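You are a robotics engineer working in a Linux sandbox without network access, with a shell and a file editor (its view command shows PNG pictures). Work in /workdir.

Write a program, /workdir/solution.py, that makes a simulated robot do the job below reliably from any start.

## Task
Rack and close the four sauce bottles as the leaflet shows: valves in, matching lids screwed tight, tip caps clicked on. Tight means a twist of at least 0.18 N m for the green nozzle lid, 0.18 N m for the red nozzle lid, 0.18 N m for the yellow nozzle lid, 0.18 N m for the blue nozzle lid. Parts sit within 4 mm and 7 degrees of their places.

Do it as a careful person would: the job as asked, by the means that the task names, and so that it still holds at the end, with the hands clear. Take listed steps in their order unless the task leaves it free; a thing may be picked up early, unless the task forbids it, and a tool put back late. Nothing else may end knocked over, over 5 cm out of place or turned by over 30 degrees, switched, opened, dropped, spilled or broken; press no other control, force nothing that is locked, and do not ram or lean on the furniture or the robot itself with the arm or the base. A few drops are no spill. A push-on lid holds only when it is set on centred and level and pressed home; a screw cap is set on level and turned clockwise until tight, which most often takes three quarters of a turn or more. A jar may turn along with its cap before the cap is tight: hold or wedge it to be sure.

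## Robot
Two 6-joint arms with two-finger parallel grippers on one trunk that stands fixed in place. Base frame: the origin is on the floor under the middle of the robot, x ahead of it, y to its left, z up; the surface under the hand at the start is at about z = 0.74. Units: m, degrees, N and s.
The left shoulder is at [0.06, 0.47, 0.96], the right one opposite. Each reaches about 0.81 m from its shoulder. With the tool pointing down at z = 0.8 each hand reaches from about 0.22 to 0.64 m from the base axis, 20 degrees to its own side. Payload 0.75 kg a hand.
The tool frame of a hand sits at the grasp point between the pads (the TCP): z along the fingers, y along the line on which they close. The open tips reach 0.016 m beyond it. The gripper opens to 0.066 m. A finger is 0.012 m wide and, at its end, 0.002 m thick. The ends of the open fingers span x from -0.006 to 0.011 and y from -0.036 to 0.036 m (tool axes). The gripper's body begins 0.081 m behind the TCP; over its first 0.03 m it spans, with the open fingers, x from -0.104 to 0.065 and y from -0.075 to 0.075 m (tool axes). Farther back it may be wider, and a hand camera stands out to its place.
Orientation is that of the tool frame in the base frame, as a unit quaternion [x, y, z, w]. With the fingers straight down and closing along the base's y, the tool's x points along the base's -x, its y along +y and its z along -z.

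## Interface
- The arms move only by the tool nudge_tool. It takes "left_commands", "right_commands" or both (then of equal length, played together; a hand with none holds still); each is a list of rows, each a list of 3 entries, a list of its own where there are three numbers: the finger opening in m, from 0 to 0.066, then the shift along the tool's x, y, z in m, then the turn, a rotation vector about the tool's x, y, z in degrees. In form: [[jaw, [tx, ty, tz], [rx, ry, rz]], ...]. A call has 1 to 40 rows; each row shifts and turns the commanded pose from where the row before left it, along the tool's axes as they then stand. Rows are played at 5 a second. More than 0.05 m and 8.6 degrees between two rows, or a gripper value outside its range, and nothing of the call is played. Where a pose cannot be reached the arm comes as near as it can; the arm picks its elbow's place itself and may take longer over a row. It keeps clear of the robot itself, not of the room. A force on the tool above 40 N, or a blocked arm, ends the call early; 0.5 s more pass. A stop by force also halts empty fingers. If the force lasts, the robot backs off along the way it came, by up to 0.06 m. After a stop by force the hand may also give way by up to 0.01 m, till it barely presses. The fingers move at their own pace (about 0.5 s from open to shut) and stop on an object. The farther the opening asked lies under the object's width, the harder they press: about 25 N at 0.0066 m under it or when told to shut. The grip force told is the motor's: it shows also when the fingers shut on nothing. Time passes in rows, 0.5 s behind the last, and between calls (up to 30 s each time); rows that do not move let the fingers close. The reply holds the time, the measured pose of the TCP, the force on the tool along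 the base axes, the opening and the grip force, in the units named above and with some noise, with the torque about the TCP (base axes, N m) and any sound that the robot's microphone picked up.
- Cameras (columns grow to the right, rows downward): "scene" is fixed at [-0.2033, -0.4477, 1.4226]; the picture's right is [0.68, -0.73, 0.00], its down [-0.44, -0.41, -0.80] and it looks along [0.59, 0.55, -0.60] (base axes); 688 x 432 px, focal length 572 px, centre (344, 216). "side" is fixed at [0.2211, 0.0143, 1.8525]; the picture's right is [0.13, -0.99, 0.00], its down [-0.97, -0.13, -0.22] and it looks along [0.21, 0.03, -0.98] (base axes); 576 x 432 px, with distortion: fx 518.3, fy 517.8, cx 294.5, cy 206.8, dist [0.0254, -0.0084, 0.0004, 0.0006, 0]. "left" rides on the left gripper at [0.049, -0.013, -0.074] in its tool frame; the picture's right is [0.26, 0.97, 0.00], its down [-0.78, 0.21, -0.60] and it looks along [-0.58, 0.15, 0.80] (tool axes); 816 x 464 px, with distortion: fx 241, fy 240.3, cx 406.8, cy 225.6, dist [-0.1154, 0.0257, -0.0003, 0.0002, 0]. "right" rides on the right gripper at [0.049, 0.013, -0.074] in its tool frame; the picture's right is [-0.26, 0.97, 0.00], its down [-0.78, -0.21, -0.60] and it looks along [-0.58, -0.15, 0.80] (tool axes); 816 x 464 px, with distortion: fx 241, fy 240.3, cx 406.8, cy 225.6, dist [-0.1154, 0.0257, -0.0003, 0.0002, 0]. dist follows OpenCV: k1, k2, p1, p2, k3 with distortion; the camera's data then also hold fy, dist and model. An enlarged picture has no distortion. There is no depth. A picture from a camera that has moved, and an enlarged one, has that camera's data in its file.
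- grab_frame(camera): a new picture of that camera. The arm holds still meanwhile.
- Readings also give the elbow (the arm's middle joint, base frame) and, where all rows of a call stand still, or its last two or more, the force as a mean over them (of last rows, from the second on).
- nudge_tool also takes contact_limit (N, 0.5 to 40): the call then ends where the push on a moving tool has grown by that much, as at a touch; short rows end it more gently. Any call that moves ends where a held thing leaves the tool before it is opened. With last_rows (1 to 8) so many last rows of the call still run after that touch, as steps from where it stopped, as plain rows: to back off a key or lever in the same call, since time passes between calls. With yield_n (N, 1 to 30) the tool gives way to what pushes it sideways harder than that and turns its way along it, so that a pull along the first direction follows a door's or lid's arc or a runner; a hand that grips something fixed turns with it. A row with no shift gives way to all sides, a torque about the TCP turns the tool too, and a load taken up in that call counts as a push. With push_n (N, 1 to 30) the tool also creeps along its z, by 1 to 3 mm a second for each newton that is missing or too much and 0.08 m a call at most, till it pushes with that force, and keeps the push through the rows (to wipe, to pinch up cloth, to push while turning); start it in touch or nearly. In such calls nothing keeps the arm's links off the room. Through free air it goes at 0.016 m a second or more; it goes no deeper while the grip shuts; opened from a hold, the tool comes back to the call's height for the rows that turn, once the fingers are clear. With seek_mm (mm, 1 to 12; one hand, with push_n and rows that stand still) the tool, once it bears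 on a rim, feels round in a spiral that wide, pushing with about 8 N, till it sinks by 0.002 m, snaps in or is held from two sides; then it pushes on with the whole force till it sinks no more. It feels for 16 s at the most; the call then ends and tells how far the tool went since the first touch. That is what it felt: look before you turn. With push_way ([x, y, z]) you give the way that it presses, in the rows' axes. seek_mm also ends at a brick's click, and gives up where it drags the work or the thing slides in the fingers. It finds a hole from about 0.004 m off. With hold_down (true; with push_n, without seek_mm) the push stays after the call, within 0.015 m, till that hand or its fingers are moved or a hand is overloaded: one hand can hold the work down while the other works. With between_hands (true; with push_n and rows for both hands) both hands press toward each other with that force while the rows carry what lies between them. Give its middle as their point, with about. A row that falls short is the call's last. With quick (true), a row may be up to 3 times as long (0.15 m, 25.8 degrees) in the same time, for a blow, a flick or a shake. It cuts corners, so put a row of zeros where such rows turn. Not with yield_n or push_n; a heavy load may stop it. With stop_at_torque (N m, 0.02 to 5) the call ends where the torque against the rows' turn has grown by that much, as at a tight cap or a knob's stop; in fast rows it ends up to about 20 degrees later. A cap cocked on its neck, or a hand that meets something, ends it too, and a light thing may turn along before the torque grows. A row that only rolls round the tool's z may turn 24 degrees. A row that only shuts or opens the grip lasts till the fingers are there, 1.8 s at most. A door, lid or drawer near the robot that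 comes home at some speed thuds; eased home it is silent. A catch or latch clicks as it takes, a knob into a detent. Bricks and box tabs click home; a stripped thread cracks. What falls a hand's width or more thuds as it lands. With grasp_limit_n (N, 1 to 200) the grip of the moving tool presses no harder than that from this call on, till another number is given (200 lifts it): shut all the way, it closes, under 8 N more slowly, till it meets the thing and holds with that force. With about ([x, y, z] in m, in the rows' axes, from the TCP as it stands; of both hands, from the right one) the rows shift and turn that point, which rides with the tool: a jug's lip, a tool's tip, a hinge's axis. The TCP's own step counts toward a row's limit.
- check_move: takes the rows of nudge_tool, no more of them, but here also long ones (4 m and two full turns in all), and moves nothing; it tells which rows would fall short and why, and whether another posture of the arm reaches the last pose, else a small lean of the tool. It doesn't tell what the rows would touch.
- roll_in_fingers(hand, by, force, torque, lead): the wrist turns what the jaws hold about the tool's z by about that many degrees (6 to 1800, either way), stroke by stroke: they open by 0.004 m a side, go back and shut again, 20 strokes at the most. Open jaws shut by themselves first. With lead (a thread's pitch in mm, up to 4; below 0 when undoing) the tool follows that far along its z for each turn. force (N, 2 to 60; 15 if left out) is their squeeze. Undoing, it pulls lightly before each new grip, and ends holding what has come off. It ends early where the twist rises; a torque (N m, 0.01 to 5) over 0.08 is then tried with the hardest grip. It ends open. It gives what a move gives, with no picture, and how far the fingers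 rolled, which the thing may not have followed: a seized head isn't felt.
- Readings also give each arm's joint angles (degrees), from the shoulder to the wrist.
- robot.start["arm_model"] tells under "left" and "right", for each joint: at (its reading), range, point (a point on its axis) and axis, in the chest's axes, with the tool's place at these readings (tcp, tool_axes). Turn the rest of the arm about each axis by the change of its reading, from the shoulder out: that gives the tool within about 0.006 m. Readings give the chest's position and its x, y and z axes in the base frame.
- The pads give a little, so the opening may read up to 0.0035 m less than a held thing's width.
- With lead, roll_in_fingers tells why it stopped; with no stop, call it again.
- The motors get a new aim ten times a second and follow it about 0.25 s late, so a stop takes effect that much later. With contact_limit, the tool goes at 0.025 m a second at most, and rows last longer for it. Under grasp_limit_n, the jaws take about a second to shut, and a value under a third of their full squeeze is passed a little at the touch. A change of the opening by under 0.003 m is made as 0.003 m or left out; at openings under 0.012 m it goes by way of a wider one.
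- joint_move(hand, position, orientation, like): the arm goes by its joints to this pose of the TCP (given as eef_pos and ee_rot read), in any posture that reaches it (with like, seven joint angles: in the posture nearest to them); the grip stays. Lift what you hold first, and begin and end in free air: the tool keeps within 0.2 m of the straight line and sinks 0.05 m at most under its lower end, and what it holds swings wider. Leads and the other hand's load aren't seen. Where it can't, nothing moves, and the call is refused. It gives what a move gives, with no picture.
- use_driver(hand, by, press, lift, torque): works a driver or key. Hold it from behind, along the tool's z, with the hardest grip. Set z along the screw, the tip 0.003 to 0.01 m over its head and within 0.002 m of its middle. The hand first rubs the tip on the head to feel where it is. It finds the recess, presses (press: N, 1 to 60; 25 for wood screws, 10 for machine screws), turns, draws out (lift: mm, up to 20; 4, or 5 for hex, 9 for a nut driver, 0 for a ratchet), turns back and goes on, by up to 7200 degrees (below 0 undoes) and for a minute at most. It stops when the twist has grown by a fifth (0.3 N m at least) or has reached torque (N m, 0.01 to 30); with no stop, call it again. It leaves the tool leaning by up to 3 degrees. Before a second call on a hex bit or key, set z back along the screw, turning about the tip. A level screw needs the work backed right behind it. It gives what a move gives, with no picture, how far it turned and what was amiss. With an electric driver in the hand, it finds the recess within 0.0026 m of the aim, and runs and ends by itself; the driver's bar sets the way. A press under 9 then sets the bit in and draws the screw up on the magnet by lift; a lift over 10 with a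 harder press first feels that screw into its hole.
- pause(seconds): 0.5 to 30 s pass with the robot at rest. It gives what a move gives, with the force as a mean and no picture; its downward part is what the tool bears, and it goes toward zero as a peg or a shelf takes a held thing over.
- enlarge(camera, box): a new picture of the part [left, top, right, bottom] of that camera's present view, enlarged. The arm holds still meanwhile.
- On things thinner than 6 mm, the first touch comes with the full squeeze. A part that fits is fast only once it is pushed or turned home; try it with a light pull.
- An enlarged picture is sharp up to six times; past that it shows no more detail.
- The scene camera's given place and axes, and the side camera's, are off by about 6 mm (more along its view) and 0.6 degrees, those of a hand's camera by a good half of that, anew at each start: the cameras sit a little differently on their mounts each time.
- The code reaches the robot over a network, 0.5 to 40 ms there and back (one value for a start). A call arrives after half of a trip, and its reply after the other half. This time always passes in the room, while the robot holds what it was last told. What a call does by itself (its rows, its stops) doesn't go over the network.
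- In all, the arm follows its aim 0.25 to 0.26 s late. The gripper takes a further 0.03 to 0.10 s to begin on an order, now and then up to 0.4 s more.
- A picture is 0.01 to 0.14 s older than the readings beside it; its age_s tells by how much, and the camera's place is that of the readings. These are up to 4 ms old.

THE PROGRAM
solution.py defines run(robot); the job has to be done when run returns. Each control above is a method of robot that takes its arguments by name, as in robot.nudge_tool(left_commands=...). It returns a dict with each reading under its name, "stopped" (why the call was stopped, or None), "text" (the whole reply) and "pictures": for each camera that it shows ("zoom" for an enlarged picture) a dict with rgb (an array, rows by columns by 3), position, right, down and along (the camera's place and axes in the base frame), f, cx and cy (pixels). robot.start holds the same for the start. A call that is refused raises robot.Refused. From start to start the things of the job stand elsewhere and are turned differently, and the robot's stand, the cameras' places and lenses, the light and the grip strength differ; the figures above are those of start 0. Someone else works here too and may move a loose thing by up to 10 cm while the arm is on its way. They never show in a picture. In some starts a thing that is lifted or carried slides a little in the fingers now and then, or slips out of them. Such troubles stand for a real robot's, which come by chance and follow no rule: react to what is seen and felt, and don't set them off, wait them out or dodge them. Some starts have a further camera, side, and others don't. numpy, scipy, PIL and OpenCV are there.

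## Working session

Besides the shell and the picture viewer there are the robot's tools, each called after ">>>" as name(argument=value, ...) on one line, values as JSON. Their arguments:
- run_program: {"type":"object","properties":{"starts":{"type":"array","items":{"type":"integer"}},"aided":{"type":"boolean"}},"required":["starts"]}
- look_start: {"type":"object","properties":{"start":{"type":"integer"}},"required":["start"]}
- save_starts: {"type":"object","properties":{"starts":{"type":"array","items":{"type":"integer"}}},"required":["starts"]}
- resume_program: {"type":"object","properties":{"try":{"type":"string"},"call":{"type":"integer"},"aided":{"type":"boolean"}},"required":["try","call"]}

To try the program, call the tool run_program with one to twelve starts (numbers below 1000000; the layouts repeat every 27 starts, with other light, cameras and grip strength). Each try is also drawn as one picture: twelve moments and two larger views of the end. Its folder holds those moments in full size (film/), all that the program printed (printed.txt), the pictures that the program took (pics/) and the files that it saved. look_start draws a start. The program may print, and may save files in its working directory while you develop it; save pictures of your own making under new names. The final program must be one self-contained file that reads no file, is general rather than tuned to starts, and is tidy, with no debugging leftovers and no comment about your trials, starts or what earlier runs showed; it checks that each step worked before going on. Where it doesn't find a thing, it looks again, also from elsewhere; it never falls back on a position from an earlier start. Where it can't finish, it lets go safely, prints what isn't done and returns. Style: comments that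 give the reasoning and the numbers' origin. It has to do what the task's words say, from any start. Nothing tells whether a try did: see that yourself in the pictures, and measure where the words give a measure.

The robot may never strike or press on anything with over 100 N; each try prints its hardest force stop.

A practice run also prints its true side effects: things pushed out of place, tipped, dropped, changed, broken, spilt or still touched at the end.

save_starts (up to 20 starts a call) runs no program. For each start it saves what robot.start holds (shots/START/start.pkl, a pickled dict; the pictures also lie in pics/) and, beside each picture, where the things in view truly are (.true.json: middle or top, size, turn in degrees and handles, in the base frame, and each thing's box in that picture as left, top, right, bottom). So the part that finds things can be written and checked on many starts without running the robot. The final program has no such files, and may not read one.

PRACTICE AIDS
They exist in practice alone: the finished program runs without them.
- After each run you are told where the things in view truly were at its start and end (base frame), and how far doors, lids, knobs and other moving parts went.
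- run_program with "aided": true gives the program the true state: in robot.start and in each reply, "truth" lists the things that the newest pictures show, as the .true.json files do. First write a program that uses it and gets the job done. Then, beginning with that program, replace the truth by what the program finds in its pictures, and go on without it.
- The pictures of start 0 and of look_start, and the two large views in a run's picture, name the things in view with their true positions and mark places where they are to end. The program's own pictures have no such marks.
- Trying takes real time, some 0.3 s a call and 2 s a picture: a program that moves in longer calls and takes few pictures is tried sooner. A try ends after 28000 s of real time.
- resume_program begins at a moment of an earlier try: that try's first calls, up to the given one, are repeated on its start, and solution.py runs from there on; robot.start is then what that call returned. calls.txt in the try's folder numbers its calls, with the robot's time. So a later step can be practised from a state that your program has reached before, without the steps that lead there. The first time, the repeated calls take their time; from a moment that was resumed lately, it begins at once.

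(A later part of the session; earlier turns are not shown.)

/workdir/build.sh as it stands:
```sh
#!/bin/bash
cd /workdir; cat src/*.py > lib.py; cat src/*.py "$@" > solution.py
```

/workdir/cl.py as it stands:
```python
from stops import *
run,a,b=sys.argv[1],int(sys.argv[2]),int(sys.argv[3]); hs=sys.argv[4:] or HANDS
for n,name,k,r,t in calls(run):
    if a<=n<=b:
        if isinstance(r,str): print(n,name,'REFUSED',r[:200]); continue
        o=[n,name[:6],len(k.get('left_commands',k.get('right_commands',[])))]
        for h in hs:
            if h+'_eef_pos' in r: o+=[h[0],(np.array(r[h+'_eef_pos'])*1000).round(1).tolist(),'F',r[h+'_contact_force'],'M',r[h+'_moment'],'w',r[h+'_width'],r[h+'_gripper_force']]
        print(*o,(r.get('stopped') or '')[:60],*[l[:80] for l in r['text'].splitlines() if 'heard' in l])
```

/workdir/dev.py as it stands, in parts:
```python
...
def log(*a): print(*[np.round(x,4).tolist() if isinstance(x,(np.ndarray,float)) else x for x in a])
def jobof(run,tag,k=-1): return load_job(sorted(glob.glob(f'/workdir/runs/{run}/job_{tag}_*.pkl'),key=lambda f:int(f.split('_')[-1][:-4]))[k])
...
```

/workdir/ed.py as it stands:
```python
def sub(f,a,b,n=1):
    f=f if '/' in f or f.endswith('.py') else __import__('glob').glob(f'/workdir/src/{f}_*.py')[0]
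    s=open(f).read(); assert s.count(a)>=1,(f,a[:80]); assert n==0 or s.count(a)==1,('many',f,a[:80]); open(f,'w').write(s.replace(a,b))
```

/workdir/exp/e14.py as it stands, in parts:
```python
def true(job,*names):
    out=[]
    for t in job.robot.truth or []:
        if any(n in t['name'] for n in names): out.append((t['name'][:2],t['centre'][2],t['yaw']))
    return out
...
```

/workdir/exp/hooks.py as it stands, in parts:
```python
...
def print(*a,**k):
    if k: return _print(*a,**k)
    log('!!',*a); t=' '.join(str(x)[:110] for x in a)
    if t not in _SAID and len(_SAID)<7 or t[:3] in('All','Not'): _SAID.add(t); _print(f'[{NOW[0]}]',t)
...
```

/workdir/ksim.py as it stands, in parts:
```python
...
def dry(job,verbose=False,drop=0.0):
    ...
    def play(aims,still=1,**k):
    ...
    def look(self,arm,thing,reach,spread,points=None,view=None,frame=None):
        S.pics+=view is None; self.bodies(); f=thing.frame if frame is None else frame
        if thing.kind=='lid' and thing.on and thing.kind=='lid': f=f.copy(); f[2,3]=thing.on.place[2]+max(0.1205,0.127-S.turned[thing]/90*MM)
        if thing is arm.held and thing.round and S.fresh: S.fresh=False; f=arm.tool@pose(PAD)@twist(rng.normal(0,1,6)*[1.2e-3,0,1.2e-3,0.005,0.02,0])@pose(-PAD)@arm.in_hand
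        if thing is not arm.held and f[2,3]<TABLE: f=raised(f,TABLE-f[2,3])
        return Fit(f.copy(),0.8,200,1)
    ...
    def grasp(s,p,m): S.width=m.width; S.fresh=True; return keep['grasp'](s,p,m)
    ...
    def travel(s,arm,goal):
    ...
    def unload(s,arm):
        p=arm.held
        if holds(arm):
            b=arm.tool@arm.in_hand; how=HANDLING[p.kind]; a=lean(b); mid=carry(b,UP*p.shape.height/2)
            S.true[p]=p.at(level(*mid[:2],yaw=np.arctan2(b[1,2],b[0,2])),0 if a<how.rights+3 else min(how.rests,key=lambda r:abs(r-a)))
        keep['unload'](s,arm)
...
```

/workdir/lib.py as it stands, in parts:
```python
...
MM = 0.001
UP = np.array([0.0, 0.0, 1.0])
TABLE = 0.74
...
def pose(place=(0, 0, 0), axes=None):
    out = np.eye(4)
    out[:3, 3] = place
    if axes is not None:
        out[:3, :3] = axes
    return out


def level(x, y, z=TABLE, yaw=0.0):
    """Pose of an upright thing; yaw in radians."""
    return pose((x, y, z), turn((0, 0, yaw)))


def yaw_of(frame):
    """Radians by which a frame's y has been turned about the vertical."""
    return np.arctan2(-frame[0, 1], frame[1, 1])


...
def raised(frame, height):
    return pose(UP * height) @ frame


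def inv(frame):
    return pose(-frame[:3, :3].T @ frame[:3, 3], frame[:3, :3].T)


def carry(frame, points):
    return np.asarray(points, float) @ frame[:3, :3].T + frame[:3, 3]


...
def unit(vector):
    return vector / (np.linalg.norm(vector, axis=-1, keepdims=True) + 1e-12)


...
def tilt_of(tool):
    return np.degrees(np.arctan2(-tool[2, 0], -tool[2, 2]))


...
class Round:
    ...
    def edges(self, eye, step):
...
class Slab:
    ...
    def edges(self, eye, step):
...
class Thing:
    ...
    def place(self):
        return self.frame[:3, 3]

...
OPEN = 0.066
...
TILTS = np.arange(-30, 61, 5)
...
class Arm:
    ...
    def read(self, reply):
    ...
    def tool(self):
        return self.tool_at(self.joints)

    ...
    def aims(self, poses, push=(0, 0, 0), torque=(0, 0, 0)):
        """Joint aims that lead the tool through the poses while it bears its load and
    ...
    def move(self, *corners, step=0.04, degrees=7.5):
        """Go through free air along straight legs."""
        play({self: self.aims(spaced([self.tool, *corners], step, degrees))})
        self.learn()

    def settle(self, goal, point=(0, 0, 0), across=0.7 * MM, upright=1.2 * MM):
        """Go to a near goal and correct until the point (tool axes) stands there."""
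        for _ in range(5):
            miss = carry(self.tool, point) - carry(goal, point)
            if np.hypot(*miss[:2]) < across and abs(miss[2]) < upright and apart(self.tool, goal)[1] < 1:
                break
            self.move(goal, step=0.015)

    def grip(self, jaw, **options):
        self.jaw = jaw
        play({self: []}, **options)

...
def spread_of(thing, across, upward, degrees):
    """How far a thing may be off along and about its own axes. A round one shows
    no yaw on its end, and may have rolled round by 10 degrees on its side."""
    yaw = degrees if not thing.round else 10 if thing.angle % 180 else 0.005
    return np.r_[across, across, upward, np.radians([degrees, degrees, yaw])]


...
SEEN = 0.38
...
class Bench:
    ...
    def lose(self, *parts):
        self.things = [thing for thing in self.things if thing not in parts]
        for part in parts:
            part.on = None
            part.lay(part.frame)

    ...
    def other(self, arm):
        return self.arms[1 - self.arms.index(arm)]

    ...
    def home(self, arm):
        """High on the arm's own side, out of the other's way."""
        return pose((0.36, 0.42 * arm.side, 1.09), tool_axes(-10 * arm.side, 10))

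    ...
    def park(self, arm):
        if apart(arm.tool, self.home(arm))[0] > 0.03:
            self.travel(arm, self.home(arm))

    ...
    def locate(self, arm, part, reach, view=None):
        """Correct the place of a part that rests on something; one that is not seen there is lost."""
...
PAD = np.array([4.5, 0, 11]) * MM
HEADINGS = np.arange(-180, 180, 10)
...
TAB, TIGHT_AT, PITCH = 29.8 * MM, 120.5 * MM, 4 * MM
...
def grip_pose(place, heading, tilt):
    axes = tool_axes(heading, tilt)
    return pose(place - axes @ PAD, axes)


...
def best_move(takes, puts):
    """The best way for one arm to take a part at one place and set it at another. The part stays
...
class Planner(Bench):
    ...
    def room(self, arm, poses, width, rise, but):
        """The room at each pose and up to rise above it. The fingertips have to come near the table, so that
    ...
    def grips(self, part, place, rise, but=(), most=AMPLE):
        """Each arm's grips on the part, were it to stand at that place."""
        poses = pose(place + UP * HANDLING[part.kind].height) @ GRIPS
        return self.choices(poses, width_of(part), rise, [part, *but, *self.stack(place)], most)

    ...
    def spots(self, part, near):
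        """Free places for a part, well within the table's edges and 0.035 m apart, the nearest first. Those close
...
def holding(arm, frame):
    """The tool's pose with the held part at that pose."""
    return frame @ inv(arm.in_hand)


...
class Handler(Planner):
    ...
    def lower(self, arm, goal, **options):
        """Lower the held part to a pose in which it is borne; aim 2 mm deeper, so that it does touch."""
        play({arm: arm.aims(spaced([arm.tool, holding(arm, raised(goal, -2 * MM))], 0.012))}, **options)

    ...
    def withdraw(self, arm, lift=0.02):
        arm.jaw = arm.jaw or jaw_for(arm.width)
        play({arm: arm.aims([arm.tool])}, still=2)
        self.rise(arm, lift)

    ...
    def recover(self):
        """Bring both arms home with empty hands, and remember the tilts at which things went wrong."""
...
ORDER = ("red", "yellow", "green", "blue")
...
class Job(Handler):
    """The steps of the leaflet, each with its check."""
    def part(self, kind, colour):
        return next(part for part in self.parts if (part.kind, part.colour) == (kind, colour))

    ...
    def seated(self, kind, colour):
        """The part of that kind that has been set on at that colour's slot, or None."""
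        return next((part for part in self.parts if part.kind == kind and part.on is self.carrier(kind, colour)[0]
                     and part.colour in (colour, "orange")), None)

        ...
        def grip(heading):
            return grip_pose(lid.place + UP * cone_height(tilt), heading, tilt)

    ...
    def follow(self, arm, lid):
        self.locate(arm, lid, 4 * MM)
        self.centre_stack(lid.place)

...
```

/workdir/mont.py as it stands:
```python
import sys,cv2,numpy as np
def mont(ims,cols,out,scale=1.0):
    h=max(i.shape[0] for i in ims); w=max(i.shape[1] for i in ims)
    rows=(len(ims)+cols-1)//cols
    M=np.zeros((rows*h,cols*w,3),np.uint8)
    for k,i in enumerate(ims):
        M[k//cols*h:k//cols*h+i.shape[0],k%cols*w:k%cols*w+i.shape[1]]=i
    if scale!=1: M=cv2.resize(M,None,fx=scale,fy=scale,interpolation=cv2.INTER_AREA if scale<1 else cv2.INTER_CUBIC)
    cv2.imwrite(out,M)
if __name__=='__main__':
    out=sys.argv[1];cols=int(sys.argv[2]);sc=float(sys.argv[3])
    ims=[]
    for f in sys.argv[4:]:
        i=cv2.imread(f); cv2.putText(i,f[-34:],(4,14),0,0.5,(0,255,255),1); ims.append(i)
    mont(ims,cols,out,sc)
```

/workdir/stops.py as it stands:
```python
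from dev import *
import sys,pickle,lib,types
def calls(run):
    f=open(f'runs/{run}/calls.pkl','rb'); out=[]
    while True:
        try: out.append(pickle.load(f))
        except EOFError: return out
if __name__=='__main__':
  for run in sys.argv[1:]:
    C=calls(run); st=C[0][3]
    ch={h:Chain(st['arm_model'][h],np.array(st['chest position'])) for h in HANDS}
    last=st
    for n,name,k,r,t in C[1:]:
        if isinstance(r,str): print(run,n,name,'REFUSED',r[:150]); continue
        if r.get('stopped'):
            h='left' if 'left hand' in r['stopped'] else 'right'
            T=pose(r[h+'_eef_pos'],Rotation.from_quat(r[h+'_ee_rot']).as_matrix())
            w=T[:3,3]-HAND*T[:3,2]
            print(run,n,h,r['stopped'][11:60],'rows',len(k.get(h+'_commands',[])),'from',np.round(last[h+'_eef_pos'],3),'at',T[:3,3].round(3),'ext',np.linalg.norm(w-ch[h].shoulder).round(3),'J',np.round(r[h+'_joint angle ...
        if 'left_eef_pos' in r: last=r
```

```bash
cd /workdir; ls exp; python3 mont.py v/a.png 3 0.6 runs/036_start47/fit/0048_cap.jpg runs/036_start47/fit/0050_cap.jpg runs/036_start47/fit/0051_cap.jpg runs/036_start47/fit/0082_cap.jpg runs/036_start47/fit/008[4-7]_cap.jpg; sed -n 42,62p runs/036_start47/dev.txt | cut -c1-150; python3 cl.py 036_start47 46 54 right
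```

```text
base.py
devwrap.py
droptest.py
e1.py
e10.py
e11.py
e12.py
e13.py
e14.py
e15.py
e16.py
e17.py
e18.py
e19.py
e2.py
e20.py
e21.py
e3.py
e4.py
e5.py
e6.py
e7.py
e8.py
hooks.py
x_ops.py
[82]    match 180 0 [677.9, -207.3, 737.5] 0.5 154
[84]    match 0 0 [679.5, -208.2, 737.8] 0.69 193
[84]    match 90 177 [679.3, -204.8, 737.3] 0.23 68
[84]    match 90 177 [679.3, -204.8, 737.3] 0.22 67
[84]    match 90 177 [679.3, -204.8, 737.3] 0.21 64
[84]    match 90 0 [678.9, -207.2, 740.0] 0.23 88
[84]    match 180 0 [678.5, -208.3, 737.1] 0.53 160
[84]   examined True 0 [679.5, -208.2, 737.8] 0
[84]   plate room -21.0
[84] RELOCATE red bottle
[84] FETCH red bottle [479.7, 207.7, 740.0] angle 0 left tilt 10 10 h -30 -30 room 15.0 to [490.6, 255.9, 866.0]
[87]   gone? red bottle False (np.float64(0.51), 265)
[87]   look l red bottle  0.52 266 [-1.2, -0.5, 0.5, -0.1, 0.0, 0.0]
[87]   stands red bottle [478.4, 207.8, 740.5]
[89]   look l red bottle  0.57 515 [0.1, -0.0, -0.3, -0.1, 0.1, -0.0]
[89]   stands red bottle [478.4, 207.8, 740.2]
[89]   settle 0 [0.1, 0.4, 0.1]
[90]   grasped w 41.0 sq 33.0 pad-part [0.1, 0.7, 125.3]
[92]   look l red bottle held 0.6 544 [0.5, -0.6, -0.2, -0.3, -0.1, -0.0]
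[95]   look l red bottle held 0.59 533 [0.0, -0.0, 0.1, -0.0, -0.0, -0.0]
[95]   lower from [-1.6, 2.3, 18.1]
46 pause 0 r [354.7, -420.7, 1079.7] F [4.0, -0.3, 0.8] M [0.03, 0.02, 0.01] w 0.0661 0.1 
47 nudge_ 23 r [680.2, -148.5, 818.3] F [-14.9, -5.2, 3.7] M [-0.14, 0.17, 0.08] w 0.0338 0.1 
48 grab_f 0 
49 nudge_ 9 r [683.9, -146.1, 761.7] F [-14.9, -6.1, 5.3] M [-0.12, 0.18, 0.07] w 0.0338 0.1 
50 enlarg 0 
51 enlarg 0 
52 nudge_ 3 r [684.5, -146.1, 761.3] F [-17.2, -7.5, 3.2] M [0.14, -0.19, -0.1] w 0.0338 0.1 
53 nudge_ 2 r [685.3, -146.0, 761.7] F [-0.3, -0.3, 2.5] M [-0.15, 0.19, 0.12] w 0.0 26.0 
54 joint_ 0 r [685.2, -145.7, 761.7] F [-3.9, -1.1, -1.4] M [0.1, -0.15, -0.09] w 0.0 26.0 
```

View /workdir/v/a.png

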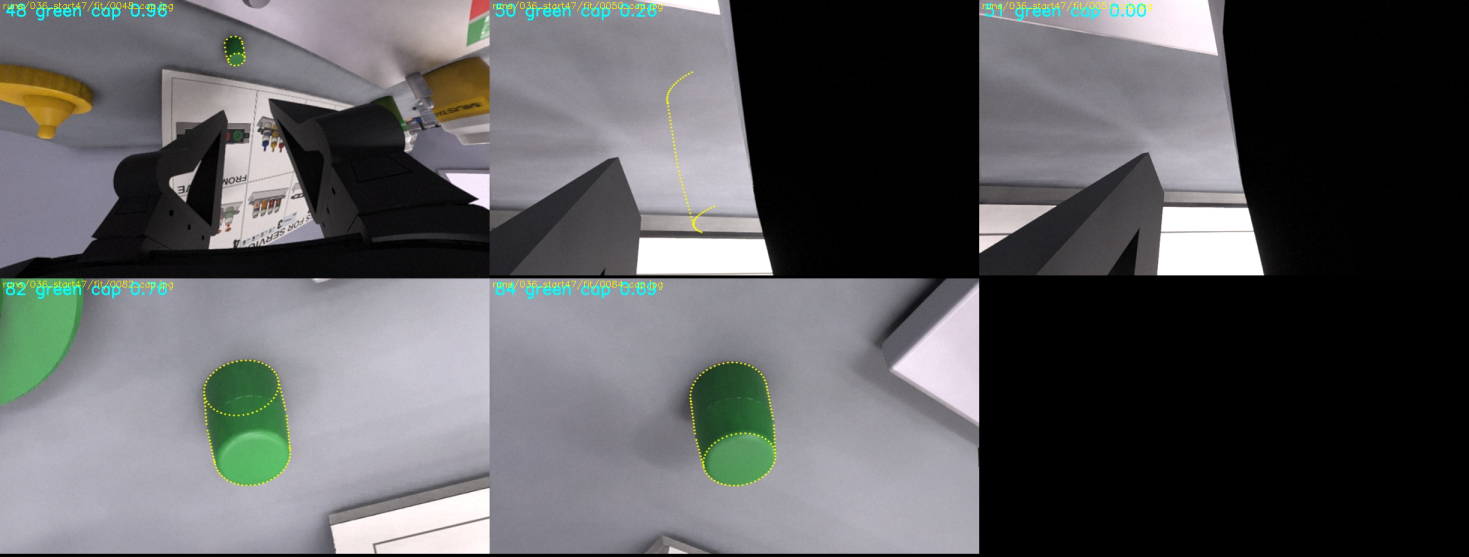

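```bash
cd /workdir && python3 -c "
import json,glob
f=glob.glob('shots/3/pics/*.true.json')[0]; d=json.load(open(f)); print(d.keys()); print(d['things'][:3])"; cat exp/e15.py | head -70; ls runs | tr '\n' ' '
```

```text
dict_keys(['time_s', 'things'])
[{'name': 'black bottle plate', 'centre': [0.341, -0.063, 0.745], 'size': [0.356, 0.072, 0.01], 'yaw': -89.0, 'tilt': 0, 'foot_top_z': [0.74, 0.75], 'box': [238, 218, 411, 258]}, {'name': 'mint sauce bottle', 'centre': [0.636, 0.3, 0.807], 'size': [0.055, 0.055, 0.134], 'yaw': -156.0, 'tilt': 0, 'foot_top_z': [0.74, 0.874], 'box': [116, 48, 159, 105]}, {'name': 'drip valve', 'centre': [0.489, 0.179, 0.751], 'size': [0.041, 0.041, 0.022], 'yaw': 51.0, 'tilt': 0, 'foot_top_z': [0.74, 0.762], 'box': [186, 149, 207, 169]}]
def rel(job,names):
    t=true(job,*names); return (t[0][2],(t[1][2]-t[0][2]+180)%360-180) if len(t)==2 else t
def regrip(job,arm,lid,heading,tilt):
    arm.jaw=0.062; arm.held=None; play({arm:arm.aims([arm.tool])},still=2)
    h=heading_of(arm.tool); G=lambda a: grip_pose(lid.place+UP*0.0105,a,tilt)
    arm.move(*[G(a) for a in ((h+heading)/2,heading)]); f=job.look(arm,lid,0.004,degrees=2); lid.frame=level(*f.frame[:3,3]); arm.settle(G(heading),PAD)
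    arm.grip(0.0,still=2); arm.held=lid; arm.in_hand=inv(arm.tool)@lid.frame
def run(robot):
    try:
        job=begin(robot); arm=job.arms[1]; lid=arm.held; names=('aioli','blue nozzle'); job.bodies()
        out=unit((lid.place-arm.chain.shoulder)*[1,1,0]); side=np.cross(UP,out)
        for press,lat in ((14,0),(20,0),(20,6),(26,0),(26,8),(31,0)):
            regrip(job,arm,lid,100,0); at=lid.place.copy(); log('== press',press,lat)
            try:
              for h in np.arange(100,39,-10):
                play({arm:arm.aims(spaced([arm.tool,holding(arm,at,h)],0.01,7),push=-UP*press+side*lat)},still=0)
                log('h',h,round(heading_of(arm.tool)-h,1),(1000*(part(arm)[:3,3]-at)).round(1),lag(arm)[5],arm.force,arm.moment[2],sounds(arm),rel(job,names))
              look_held(job,arm); log(rel(job,names))
            except Trouble as e: log(str(e))
        regrip(job,arm,lid,100,0); checkpoint(job,'tight')
    except Exception: print(_tb.format_exc())
003_start0 004_start0 005_start0 006_start0 006_start16 006_start8 007_start0 007_start16 007_start8 008_start0 008_start8 009_start8 010_start8 011_start1 011_start16 011_start8 012_start0 012_start1 012_start16 013_start1 013_start16 014_start1 015_start1 016_start1 017_start1 018_start1 019_start1 020_start1 021_start1 022_start1 023_start1 024_start1 025_start1 026_start1 027_start1 028_start1 029_start1 030_start1 031_start10 031_start12 031_start14 031_start15 031_start2 031_start20 031_start22 031_start3 031_start4 031_start5 031_start7 031_start9 032_start12 032_start4 032_start7 032_start9 033_start11 033_start17 033_start20 033_start3 034_start11 034_start18 034_start2 034_start24 035_start27 035_start30 035_start32 035_start43 035_start47 035_start49 036_start32 036_start33 036_start35 036_start37 036_start47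 036_start49 
```

```bash
cd /workdir && grep -l "breakaway\|undo\|hold" exp/e1[4-9].py exp/e2*.py; cat exp/e17.py | head -50; ls runs/036_start33/*.pkl runs/036_start47/*.pkl runs/036_start37/*.pkl | grep "capred\|lid" | tr '\n' ' '; grep -h STROKES runs/036_start33/dev.txt runs/036_start37/dev.txt runs/036_start47/dev.txt
```

```text
exp/e14.py
exp/e15.py
exp/e20.py
def jmove(arm,goal):
    arm.aim=arm.aims([goal])[0]; g=arm.chain.links(arm.aim)[0]
    arm.read(arm.robot.joint_move(hand=arm.hand,position=g[:3,3].tolist(),like=arm.angles,orientation=Rotation.from_matrix(g[:3,:3]).as_quat().tolist()))
def run(robot):
    try:
        job=begin(robot); arm=job.arms[1]; rng=np.random.default_rng(0)
        for place,h,t in (((0.50,-0.2,0.92),20,0),((0.464,-0.075,0.96),45,35)):
            G0=pose(place,tool_axes(h,t)); log('spare',posture(arm,G0[None])[2]); job.travel(arm,G0)
            for mode in ('joint','nudge','one'):
                M=[];J=[]; t0=robot.pause(seconds=0.5)['clock']; arm.bias*=0
                for i in range(16):
                    G=pose(rng.uniform(-3,3,3)*MM)@G0; j0=arm.joints
                    if mode=='joint': jmove(arm,G)
                    elif mode=='nudge': play({arm:arm.aims(spaced([arm.tool,G],0.015))})
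                    else: play({arm:arm.aims([G])},still=2)
                    M.append(1000*(arm.tool[:3,3]-G[:3,3])); J.append(np.degrees(arm.joints-arm.goal)*np.sign(arm.goal-j0))
                M=np.array(M); J=np.array(J); log(mode,'mean',M.mean(0).round(2),'sd',M.std(0).round(2),'over',J.mean(0).round(2),J.std(0).round(2),'t',(robot.pause(seconds=0.5)['clock']-t0)/16)
    except Exception: print(_tb.format_exc())
runs/036_start33/job_capred_604.pkl runs/036_start33/job_lidblue_520.pkl runs/036_start33/job_lidgreen_432.pkl runs/036_start33/job_lidred_248.pkl runs/036_start33/job_lidyellow_332.pkl runs/036_start37/job_capred_739.pkl runs/036_start37/job_lidblue_657.pkl runs/036_start37/job_lidgreen_543.pkl runs/036_start37/job_lidred_363.pkl runs/036_start37/job_lidyellow_454.pkl runs/036_start47/job_capred_924.pkl runs/036_start47/job_lidblue_640.pkl runs/036_start47/job_lidred_393.pkl runs/036_start47/job_lidyellow_523.pkl runs/036_start47/job_lidyellow_740.pkl [268] STROKES red lid left 15 [15, -105] [-25, -65]
[360] STROKES yellow lid left 30 [10, -110] [-30, -70]
[456] STROKES green lid left 5 [20, -100] [-20, -60]
[541] STROKES blue lid right 15 [105, -15] [65, 25]
[382] STROKES red lid right 35 [95, -20] [60, 20]
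[480] STROKES yellow lid right 20 [90, -30] [50, 10]
[567] STROKES green lid left 45 [-5, -80] [-25, -65]
[676] STROKES blue lid right 10 [85, -35] [45, 5]
[417] STROKES red lid left 45 [-10, -65] [-20, -60]
[563] STROKES green lid left 40 [10, -80] [-15, -55]
[663] STROKES blue lid right 40 [80, -20] [50, 10]
[763] STROKES yellow lid right 45 [35, 5] [35, 5]
```

```bash
cd /workdir && export OMP_NUM_THREADS=1 && python3 - <<'E'
from ed import sub
sub('g','''        # From right above, only the top of a cap has sharp edges.
        for reach, view, seen in ((reach, view, SEEN), (0.012, None, 0.3 if part.kind == "cap" else SEEN)):
            fit = self.look(arm, part, reach, spread_of(part, reach, 3 * MM, 1 if part.on else 0.4), view=view)
''','''        hidden = True
        # From right above, only the top of a cap has sharp edges.
        for reach, view, seen in ((reach, view, SEEN), (0.012, None, 0.3 if part.kind == "cap" else SEEN)):
            fit = self.look(arm, part, reach, spread_of(part, reach, 3 * MM, 1 if part.on else 0.4), view=view)
            hidden &= fit.hidden
''')
sub('g','''        if not fit.hidden:
            self.lose(part)''','''        if not hidden:
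            self.lose(part)''')
E
cat > exp/undo.py <<'E'

def _ramp(job,arm,sign,top,tag):
    goal=arm.tool.copy(); out=[]
    for tau in np.arange(0,top,0.03):
        play({arm:arm.aims([goal],torque=(0,0,sign*tau))},still=1)
        out.append((round(float(-sign*arm.moment[2]),2),round(float(np.degrees(yaw_of(arm.tool)-yaw_of(goal))),1)))
        if sign<0 and out[-1][0]>=0.30: break
    log('RAMP',tag,sign,out)
def _measure(job,colour):
    lid,bottle,valve=job.part('lid',colour),job.part('bottle',colour),job.seated('valve',colour)
    takes=job.grips(lid,lid.place,0.075); move=best_move(takes,takes); arm=move.arm; oth=job.other(arm); k=int(np.argmin(abs(TILTS-tilt_of(move.take))))
    for spot in job.spots(bottle,np.array([0.34,0.1*arm.side,TABLE])):
        puts=job.grips(lid,spot+UP*TIGHT_AT,0.03,[bottle,valve,lid])[job.arms.index(arm)]
        H=np.array([grip_pose(spot+UP*0.075,h,t) for h in HEADINGS for t in (70,80)]); room=job.room(oth,H,0.055,0.06,[bottle,valve,lid])
        way=unit((spot-oth.chain.shoulder)*[1,1,0]); j=(room+0.004*(H[:,:3,2]@way)).argmax()
        if puts.room[k]>0.006 and puts.room[6]>0.01 and room[j]>0.008: break
    log('MEASURE',colour,arm.hand,tilt_of(move.take),spot,room[j])
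    job.grasp(lid,move); job.lose(lid,valve); bottle.on=None; bottle.frame=level(*lid.place[:2],bottle.place[2],yaw_of(arm.tool))
    arm.held,arm.in_hand,arm.load,arm.source=bottle,inv(arm.tool)@bottle.frame,2.2,bottle.frame
    arm.move(raised(arm.tool,0.072),step=0.012)
    goal=level(*spot,yaw_of(puts.poses[k])); job.travel(arm,holding(arm,raised(goal,0.02))); job.lower(arm,goal); job.unload(arm); job.withdraw(arm,0.04)
    lid.frame=raised(bottle.frame,TIGHT_AT); lid.on=bottle; job.things.append(lid); job.follow(arm,lid); job.park(arm)
    hold=pose((lid.place-spot)*[1,1,0])@H[j]; oth.jaw=OPEN
    job.travel(oth,hold@pose((0,0,-0.05))); job.locate(oth,bottle,4*MM); hold[:2,3]+=(bottle.place-carry(hold,PAD))[:2]
    oth.move(hold,step=0.015); oth.settle(hold,PAD); oth.grip(0.0,still=2); log('holder w',oth.width)
    arm.jaw=OPEN; G=lambda h: grip_pose(lid.place+UP*0.0115,h,0)
    gaps=job.gaps(arm)(np.array([raised(G(h),0.06) for h in HEADINGS])); h=HEADINGS[(gaps+0.001*np.cos(np.radians(HEADINGS))).argmax()]; log('gap',gaps.max(),h)
    arm.move(raised(G(h),0.11)); arm.move(raised(G(h),0.05)); job.locate(arm,lid,6*MM); arm.move(G(h),step=0.015); arm.settle(G(h),PAD); arm.grip(0.0,still=2); log('undo w',arm.width)
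    _ramp(job,arm,1,1.1,colour); _ramp(job,arm,-1,2.2,colour+' retighten'); play({arm:arm.aims([arm.tool])}); _ramp(job,arm,1,1.1,colour+' again')
    arm.jaw=oth.jaw=OPEN; play({arm:arm.aims([arm.tool]),oth:[]},still=2); arm.move(raised(arm.tool,0.07)); arm.move(job.home(arm)); oth.move(oth.tool@pose((0,0,-0.06))); job.park(oth)
def _work(job):
    for colour in ORDER:
        try: _measure(job,colour)
        except Trouble as e: print(e); job.recover()
Job.work=_work
E
./build.sh; cat > t68.py <<'E'
from ksim import *
for run in ('036_start33','036_start37','036_start47'):
    job=jobof(run,'capred'); job.rng=np.random.default_rng(0)
    exec(open('exp/undo.py').read().replace("log('RAMP',tag,sign,out)","pass"),lib.__dict__)
    S=dry(job,False); print(run,S.bad)
E
python3 t68.py 2>&1 | cut -c1-300
```

```text
MEASURE red left 20.0 [0.2761, 0.1265, 0.74] 0.0112
holder w 0.0229
gap 0.0147 -60
undo w 0.0229
MEASURE yellow right 25.0 [0.3361, -0.1035, 0.74] 0.0085
MEASURE green left 15.0 [0.5561, -0.0235, 0.74] 0.0001
MEASURE blue right 20.0 [0.2961, 0.0165, 0.74] 0.0115
holder w 0.0229
gap 0.0146 30
undo w 0.0229
036_start33 ['the left arm finds no free way to [ 0.355 -0.051  0.84 ]', 'the left arm finds no free way to [ 0.557 -0.024  0.925]', 'the left arm finds no free way to [0.468 0.146 0.945]', 'the left arm finds no free way to [0.468 0.146 0.945]']
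MEASURE red right 30.0 [0.3408, -0.0985, 0.74] 0.0129
holder w 0.0229
gap 0.0147 60
undo w 0.0229
MEASURE yellow right 20.0 [0.4308, -0.1085, 0.74] 0.0085
holder w 0.0229
gap 0.0146 80
undo w 0.0229
MEASURE green right 60.0 [0.3408, -0.0085, 0.74] 0.015
holder w 0.0229
gap 0.0149 50
undo w 0.0229
MEASURE blue right 20.0 [0.5808, 0.1115, 0.74] 0.0139
036_start37 ['the right arm finds no free way to [0.581 0.112 0.925]', 'the right arm finds no free way to [ 0.559 -0.228  0.946]', 'the right arm finds no free way to [ 0.559 -0.228  0.946]']
MEASURE red left 55.0 [0.3806, 0.0059, 0.74] 0.015
holder w 0.0229
gap 0.0146 -60
MEASURE yellow right 60.0 [0.3806, -0.1041, 0.74] 0.0093
holder w 0.0229
gap 0.0151 170
undo w 0.0229
MEASURE green left 55.0 [0.7206, 0.3559, 0.74] -0.1543
MEASURE blue right 45.0 [0.7506, 0.2759, 0.74] 0.0038
036_start47 ['the left arm cannot reach [0.383 0.002 0.997]', 'the right arm finds no free way to [0.683 0.31  0.83 ]', 'the right arm finds no free way to [0.747 0.272 0.924]', 'the right arm finds no free way to [ 0.606 -0.122  0.943]', 'the right arm finds no free way to [ 0.606 -0.122  0.943]']
```

```bash
cd /workdir && ls && wc -l src/*.py && cat build.sh && cat exp/undo.py && ls runs | tail -12
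```

```text
ba.pkl
ba.py
build.sh
cl.py
dev.py
ed.py
exp
fingers.pkl
ksim.py
leaflets.pkl
lib.py
mont.py
pics
plot.py
prof_init.pkl
racks.pkl
replay.py
runs
shots
solution.py
src
src_old
start0
stops.py
t1.py
t10.py
t11.py
t12.py
t13.py
t14.py
t15.py
t16.py
t17.py
t2.py
t20.py
t21.py
t22.py
t23.py
t24.py
t3.py
t30.py
t31.py
t32.py
t33.py
t34.py
t4.py
t40.py
t41.py
t42.py
t43.py
t44.py
t5.py
t50.py
t51.py
t52.py
t53.py
t54.py
t55.py
t6.py
t60.py
t61.py
t62.py
t63.py
t64.py
t65.py
t66.py
t67.py
t68.py
t7.py
t8.py
t9.py
tw.py
v
wide.pkl
worlds
    97 src/a_geom.py
   271 src/b_shapes.py
   237 src/c_vision.py
   271 src/d_arm.py
   173 src/e_plan.py
   239 src/f_scene.py
   275 src/g_bench.py
   316 src/h_work.py
   608 src/i_job.py
  2487 total
#!/bin/bash
cd /workdir; cat src/*.py > lib.py; cat src/*.py "$@" > solution.py

def _ramp(job,arm,sign,top,tag):
    goal=arm.tool.copy(); out=[]
    for tau in np.arange(0,top,0.03):
        play({arm:arm.aims([goal],torque=(0,0,sign*tau))},still=1)
        out.append((round(float(-sign*arm.moment[2]),2),round(float(np.degrees(yaw_of(arm.tool)-yaw_of(goal))),1)))
        if sign<0 and out[-1][0]>=0.30: break
    log('RAMP',tag,sign,out)
def _measure(job,colour):
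    lid,bottle,valve=job.part('lid',colour),job.part('bottle',colour),job.seated('valve',colour)
    takes=job.grips(lid,lid.place,0.075); move=best_move(takes,takes); arm=move.arm; oth=job.other(arm); k=int(np.argmin(abs(TILTS-tilt_of(move.take))))
    for spot in job.spots(bottle,np.array([0.34,0.1*arm.side,TABLE])):
        puts=job.grips(lid,spot+UP*TIGHT_AT,0.03,[bottle,valve,lid])[job.arms.index(arm)]
        H=np.array([grip_pose(spot+UP*0.075,h,t) for h in HEADINGS for t in (70,80)]); room=job.room(oth,H,0.055,0.06,[bottle,valve,lid])
        way=unit((spot-oth.chain.shoulder)*[1,1,0]); j=(room+0.004*(H[:,:3,2]@way)).argmax()
        if puts.room[k]>0.006 and puts.room[6]>0.01 and room[j]>0.008: break
    log('MEASURE',colour,arm.hand,tilt_of(move.take),spot,room[j])
    job.grasp(lid,move); job.lose(lid,valve); bottle.on=None; bottle.frame=level(*lid.place[:2],bottle.place[2],yaw_of(arm.tool))
    arm.held,arm.in_hand,arm.load,arm.source=bottle,inv(arm.tool)@bottle.frame,2.2,bottle.frame
    arm.move(raised(arm.tool,0.072),step=0.012)
    goal=level(*spot,yaw_of(puts.poses[k])); job.travel(arm,holding(arm,raised(goal,0.02))); job.lower(arm,goal); job.unload(arm); job.withdraw(arm,0.04)
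    lid.frame=raised(bottle.frame,TIGHT_AT); lid.on=bottle; job.things.append(lid); job.follow(arm,lid); job.park(arm)
    hold=pose((lid.place-spot)*[1,1,0])@H[j]; oth.jaw=OPEN
    job.travel(oth,hold@pose((0,0,-0.05))); job.locate(oth,bottle,4*MM); hold[:2,3]+=(bottle.place-carry(hold,PAD))[:2]
    oth.move(hold,step=0.015); oth.settle(hold,PAD); oth.grip(0.0,still=2); log('holder w',oth.width)
    arm.jaw=OPEN; G=lambda h: grip_pose(lid.place+UP*0.0115,h,0)
    gaps=job.gaps(arm)(np.array([raised(G(h),0.06) for h in HEADINGS])); h=HEADINGS[(gaps+0.001*np.cos(np.radians(HEADINGS))).argmax()]; log('gap',gaps.max(),h)
    arm.move(raised(G(h),0.11)); arm.move(raised(G(h),0.05)); job.locate(arm,lid,6*MM); arm.move(G(h),step=0.015); arm.settle(G(h),PAD); arm.grip(0.0,still=2); log('undo w',arm.width)
    _ramp(job,arm,1,1.1,colour); _ramp(job,arm,-1,2.2,colour+' retighten'); play({arm:arm.aims([arm.tool])}); _ramp(job,arm,1,1.1,colour+' again')
    arm.jaw=oth.jaw=OPEN; play({arm:arm.aims([arm.tool]),oth:[]},still=2); arm.move(raised(arm.tool,0.07)); arm.move(job.home(arm)); oth.move(oth.tool@pose((0,0,-0.06))); job.park(oth)
def _work(job):
    for colour in ORDER:
        try: _measure(job,colour)
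        except Trouble as e: print(e); job.recover()
Job.work=_work
035_start27
035_start30
035_start32
035_start43
035_start47
035_start49
036_start32
036_start33
036_start35
036_start37
036_start47
036_start49
```

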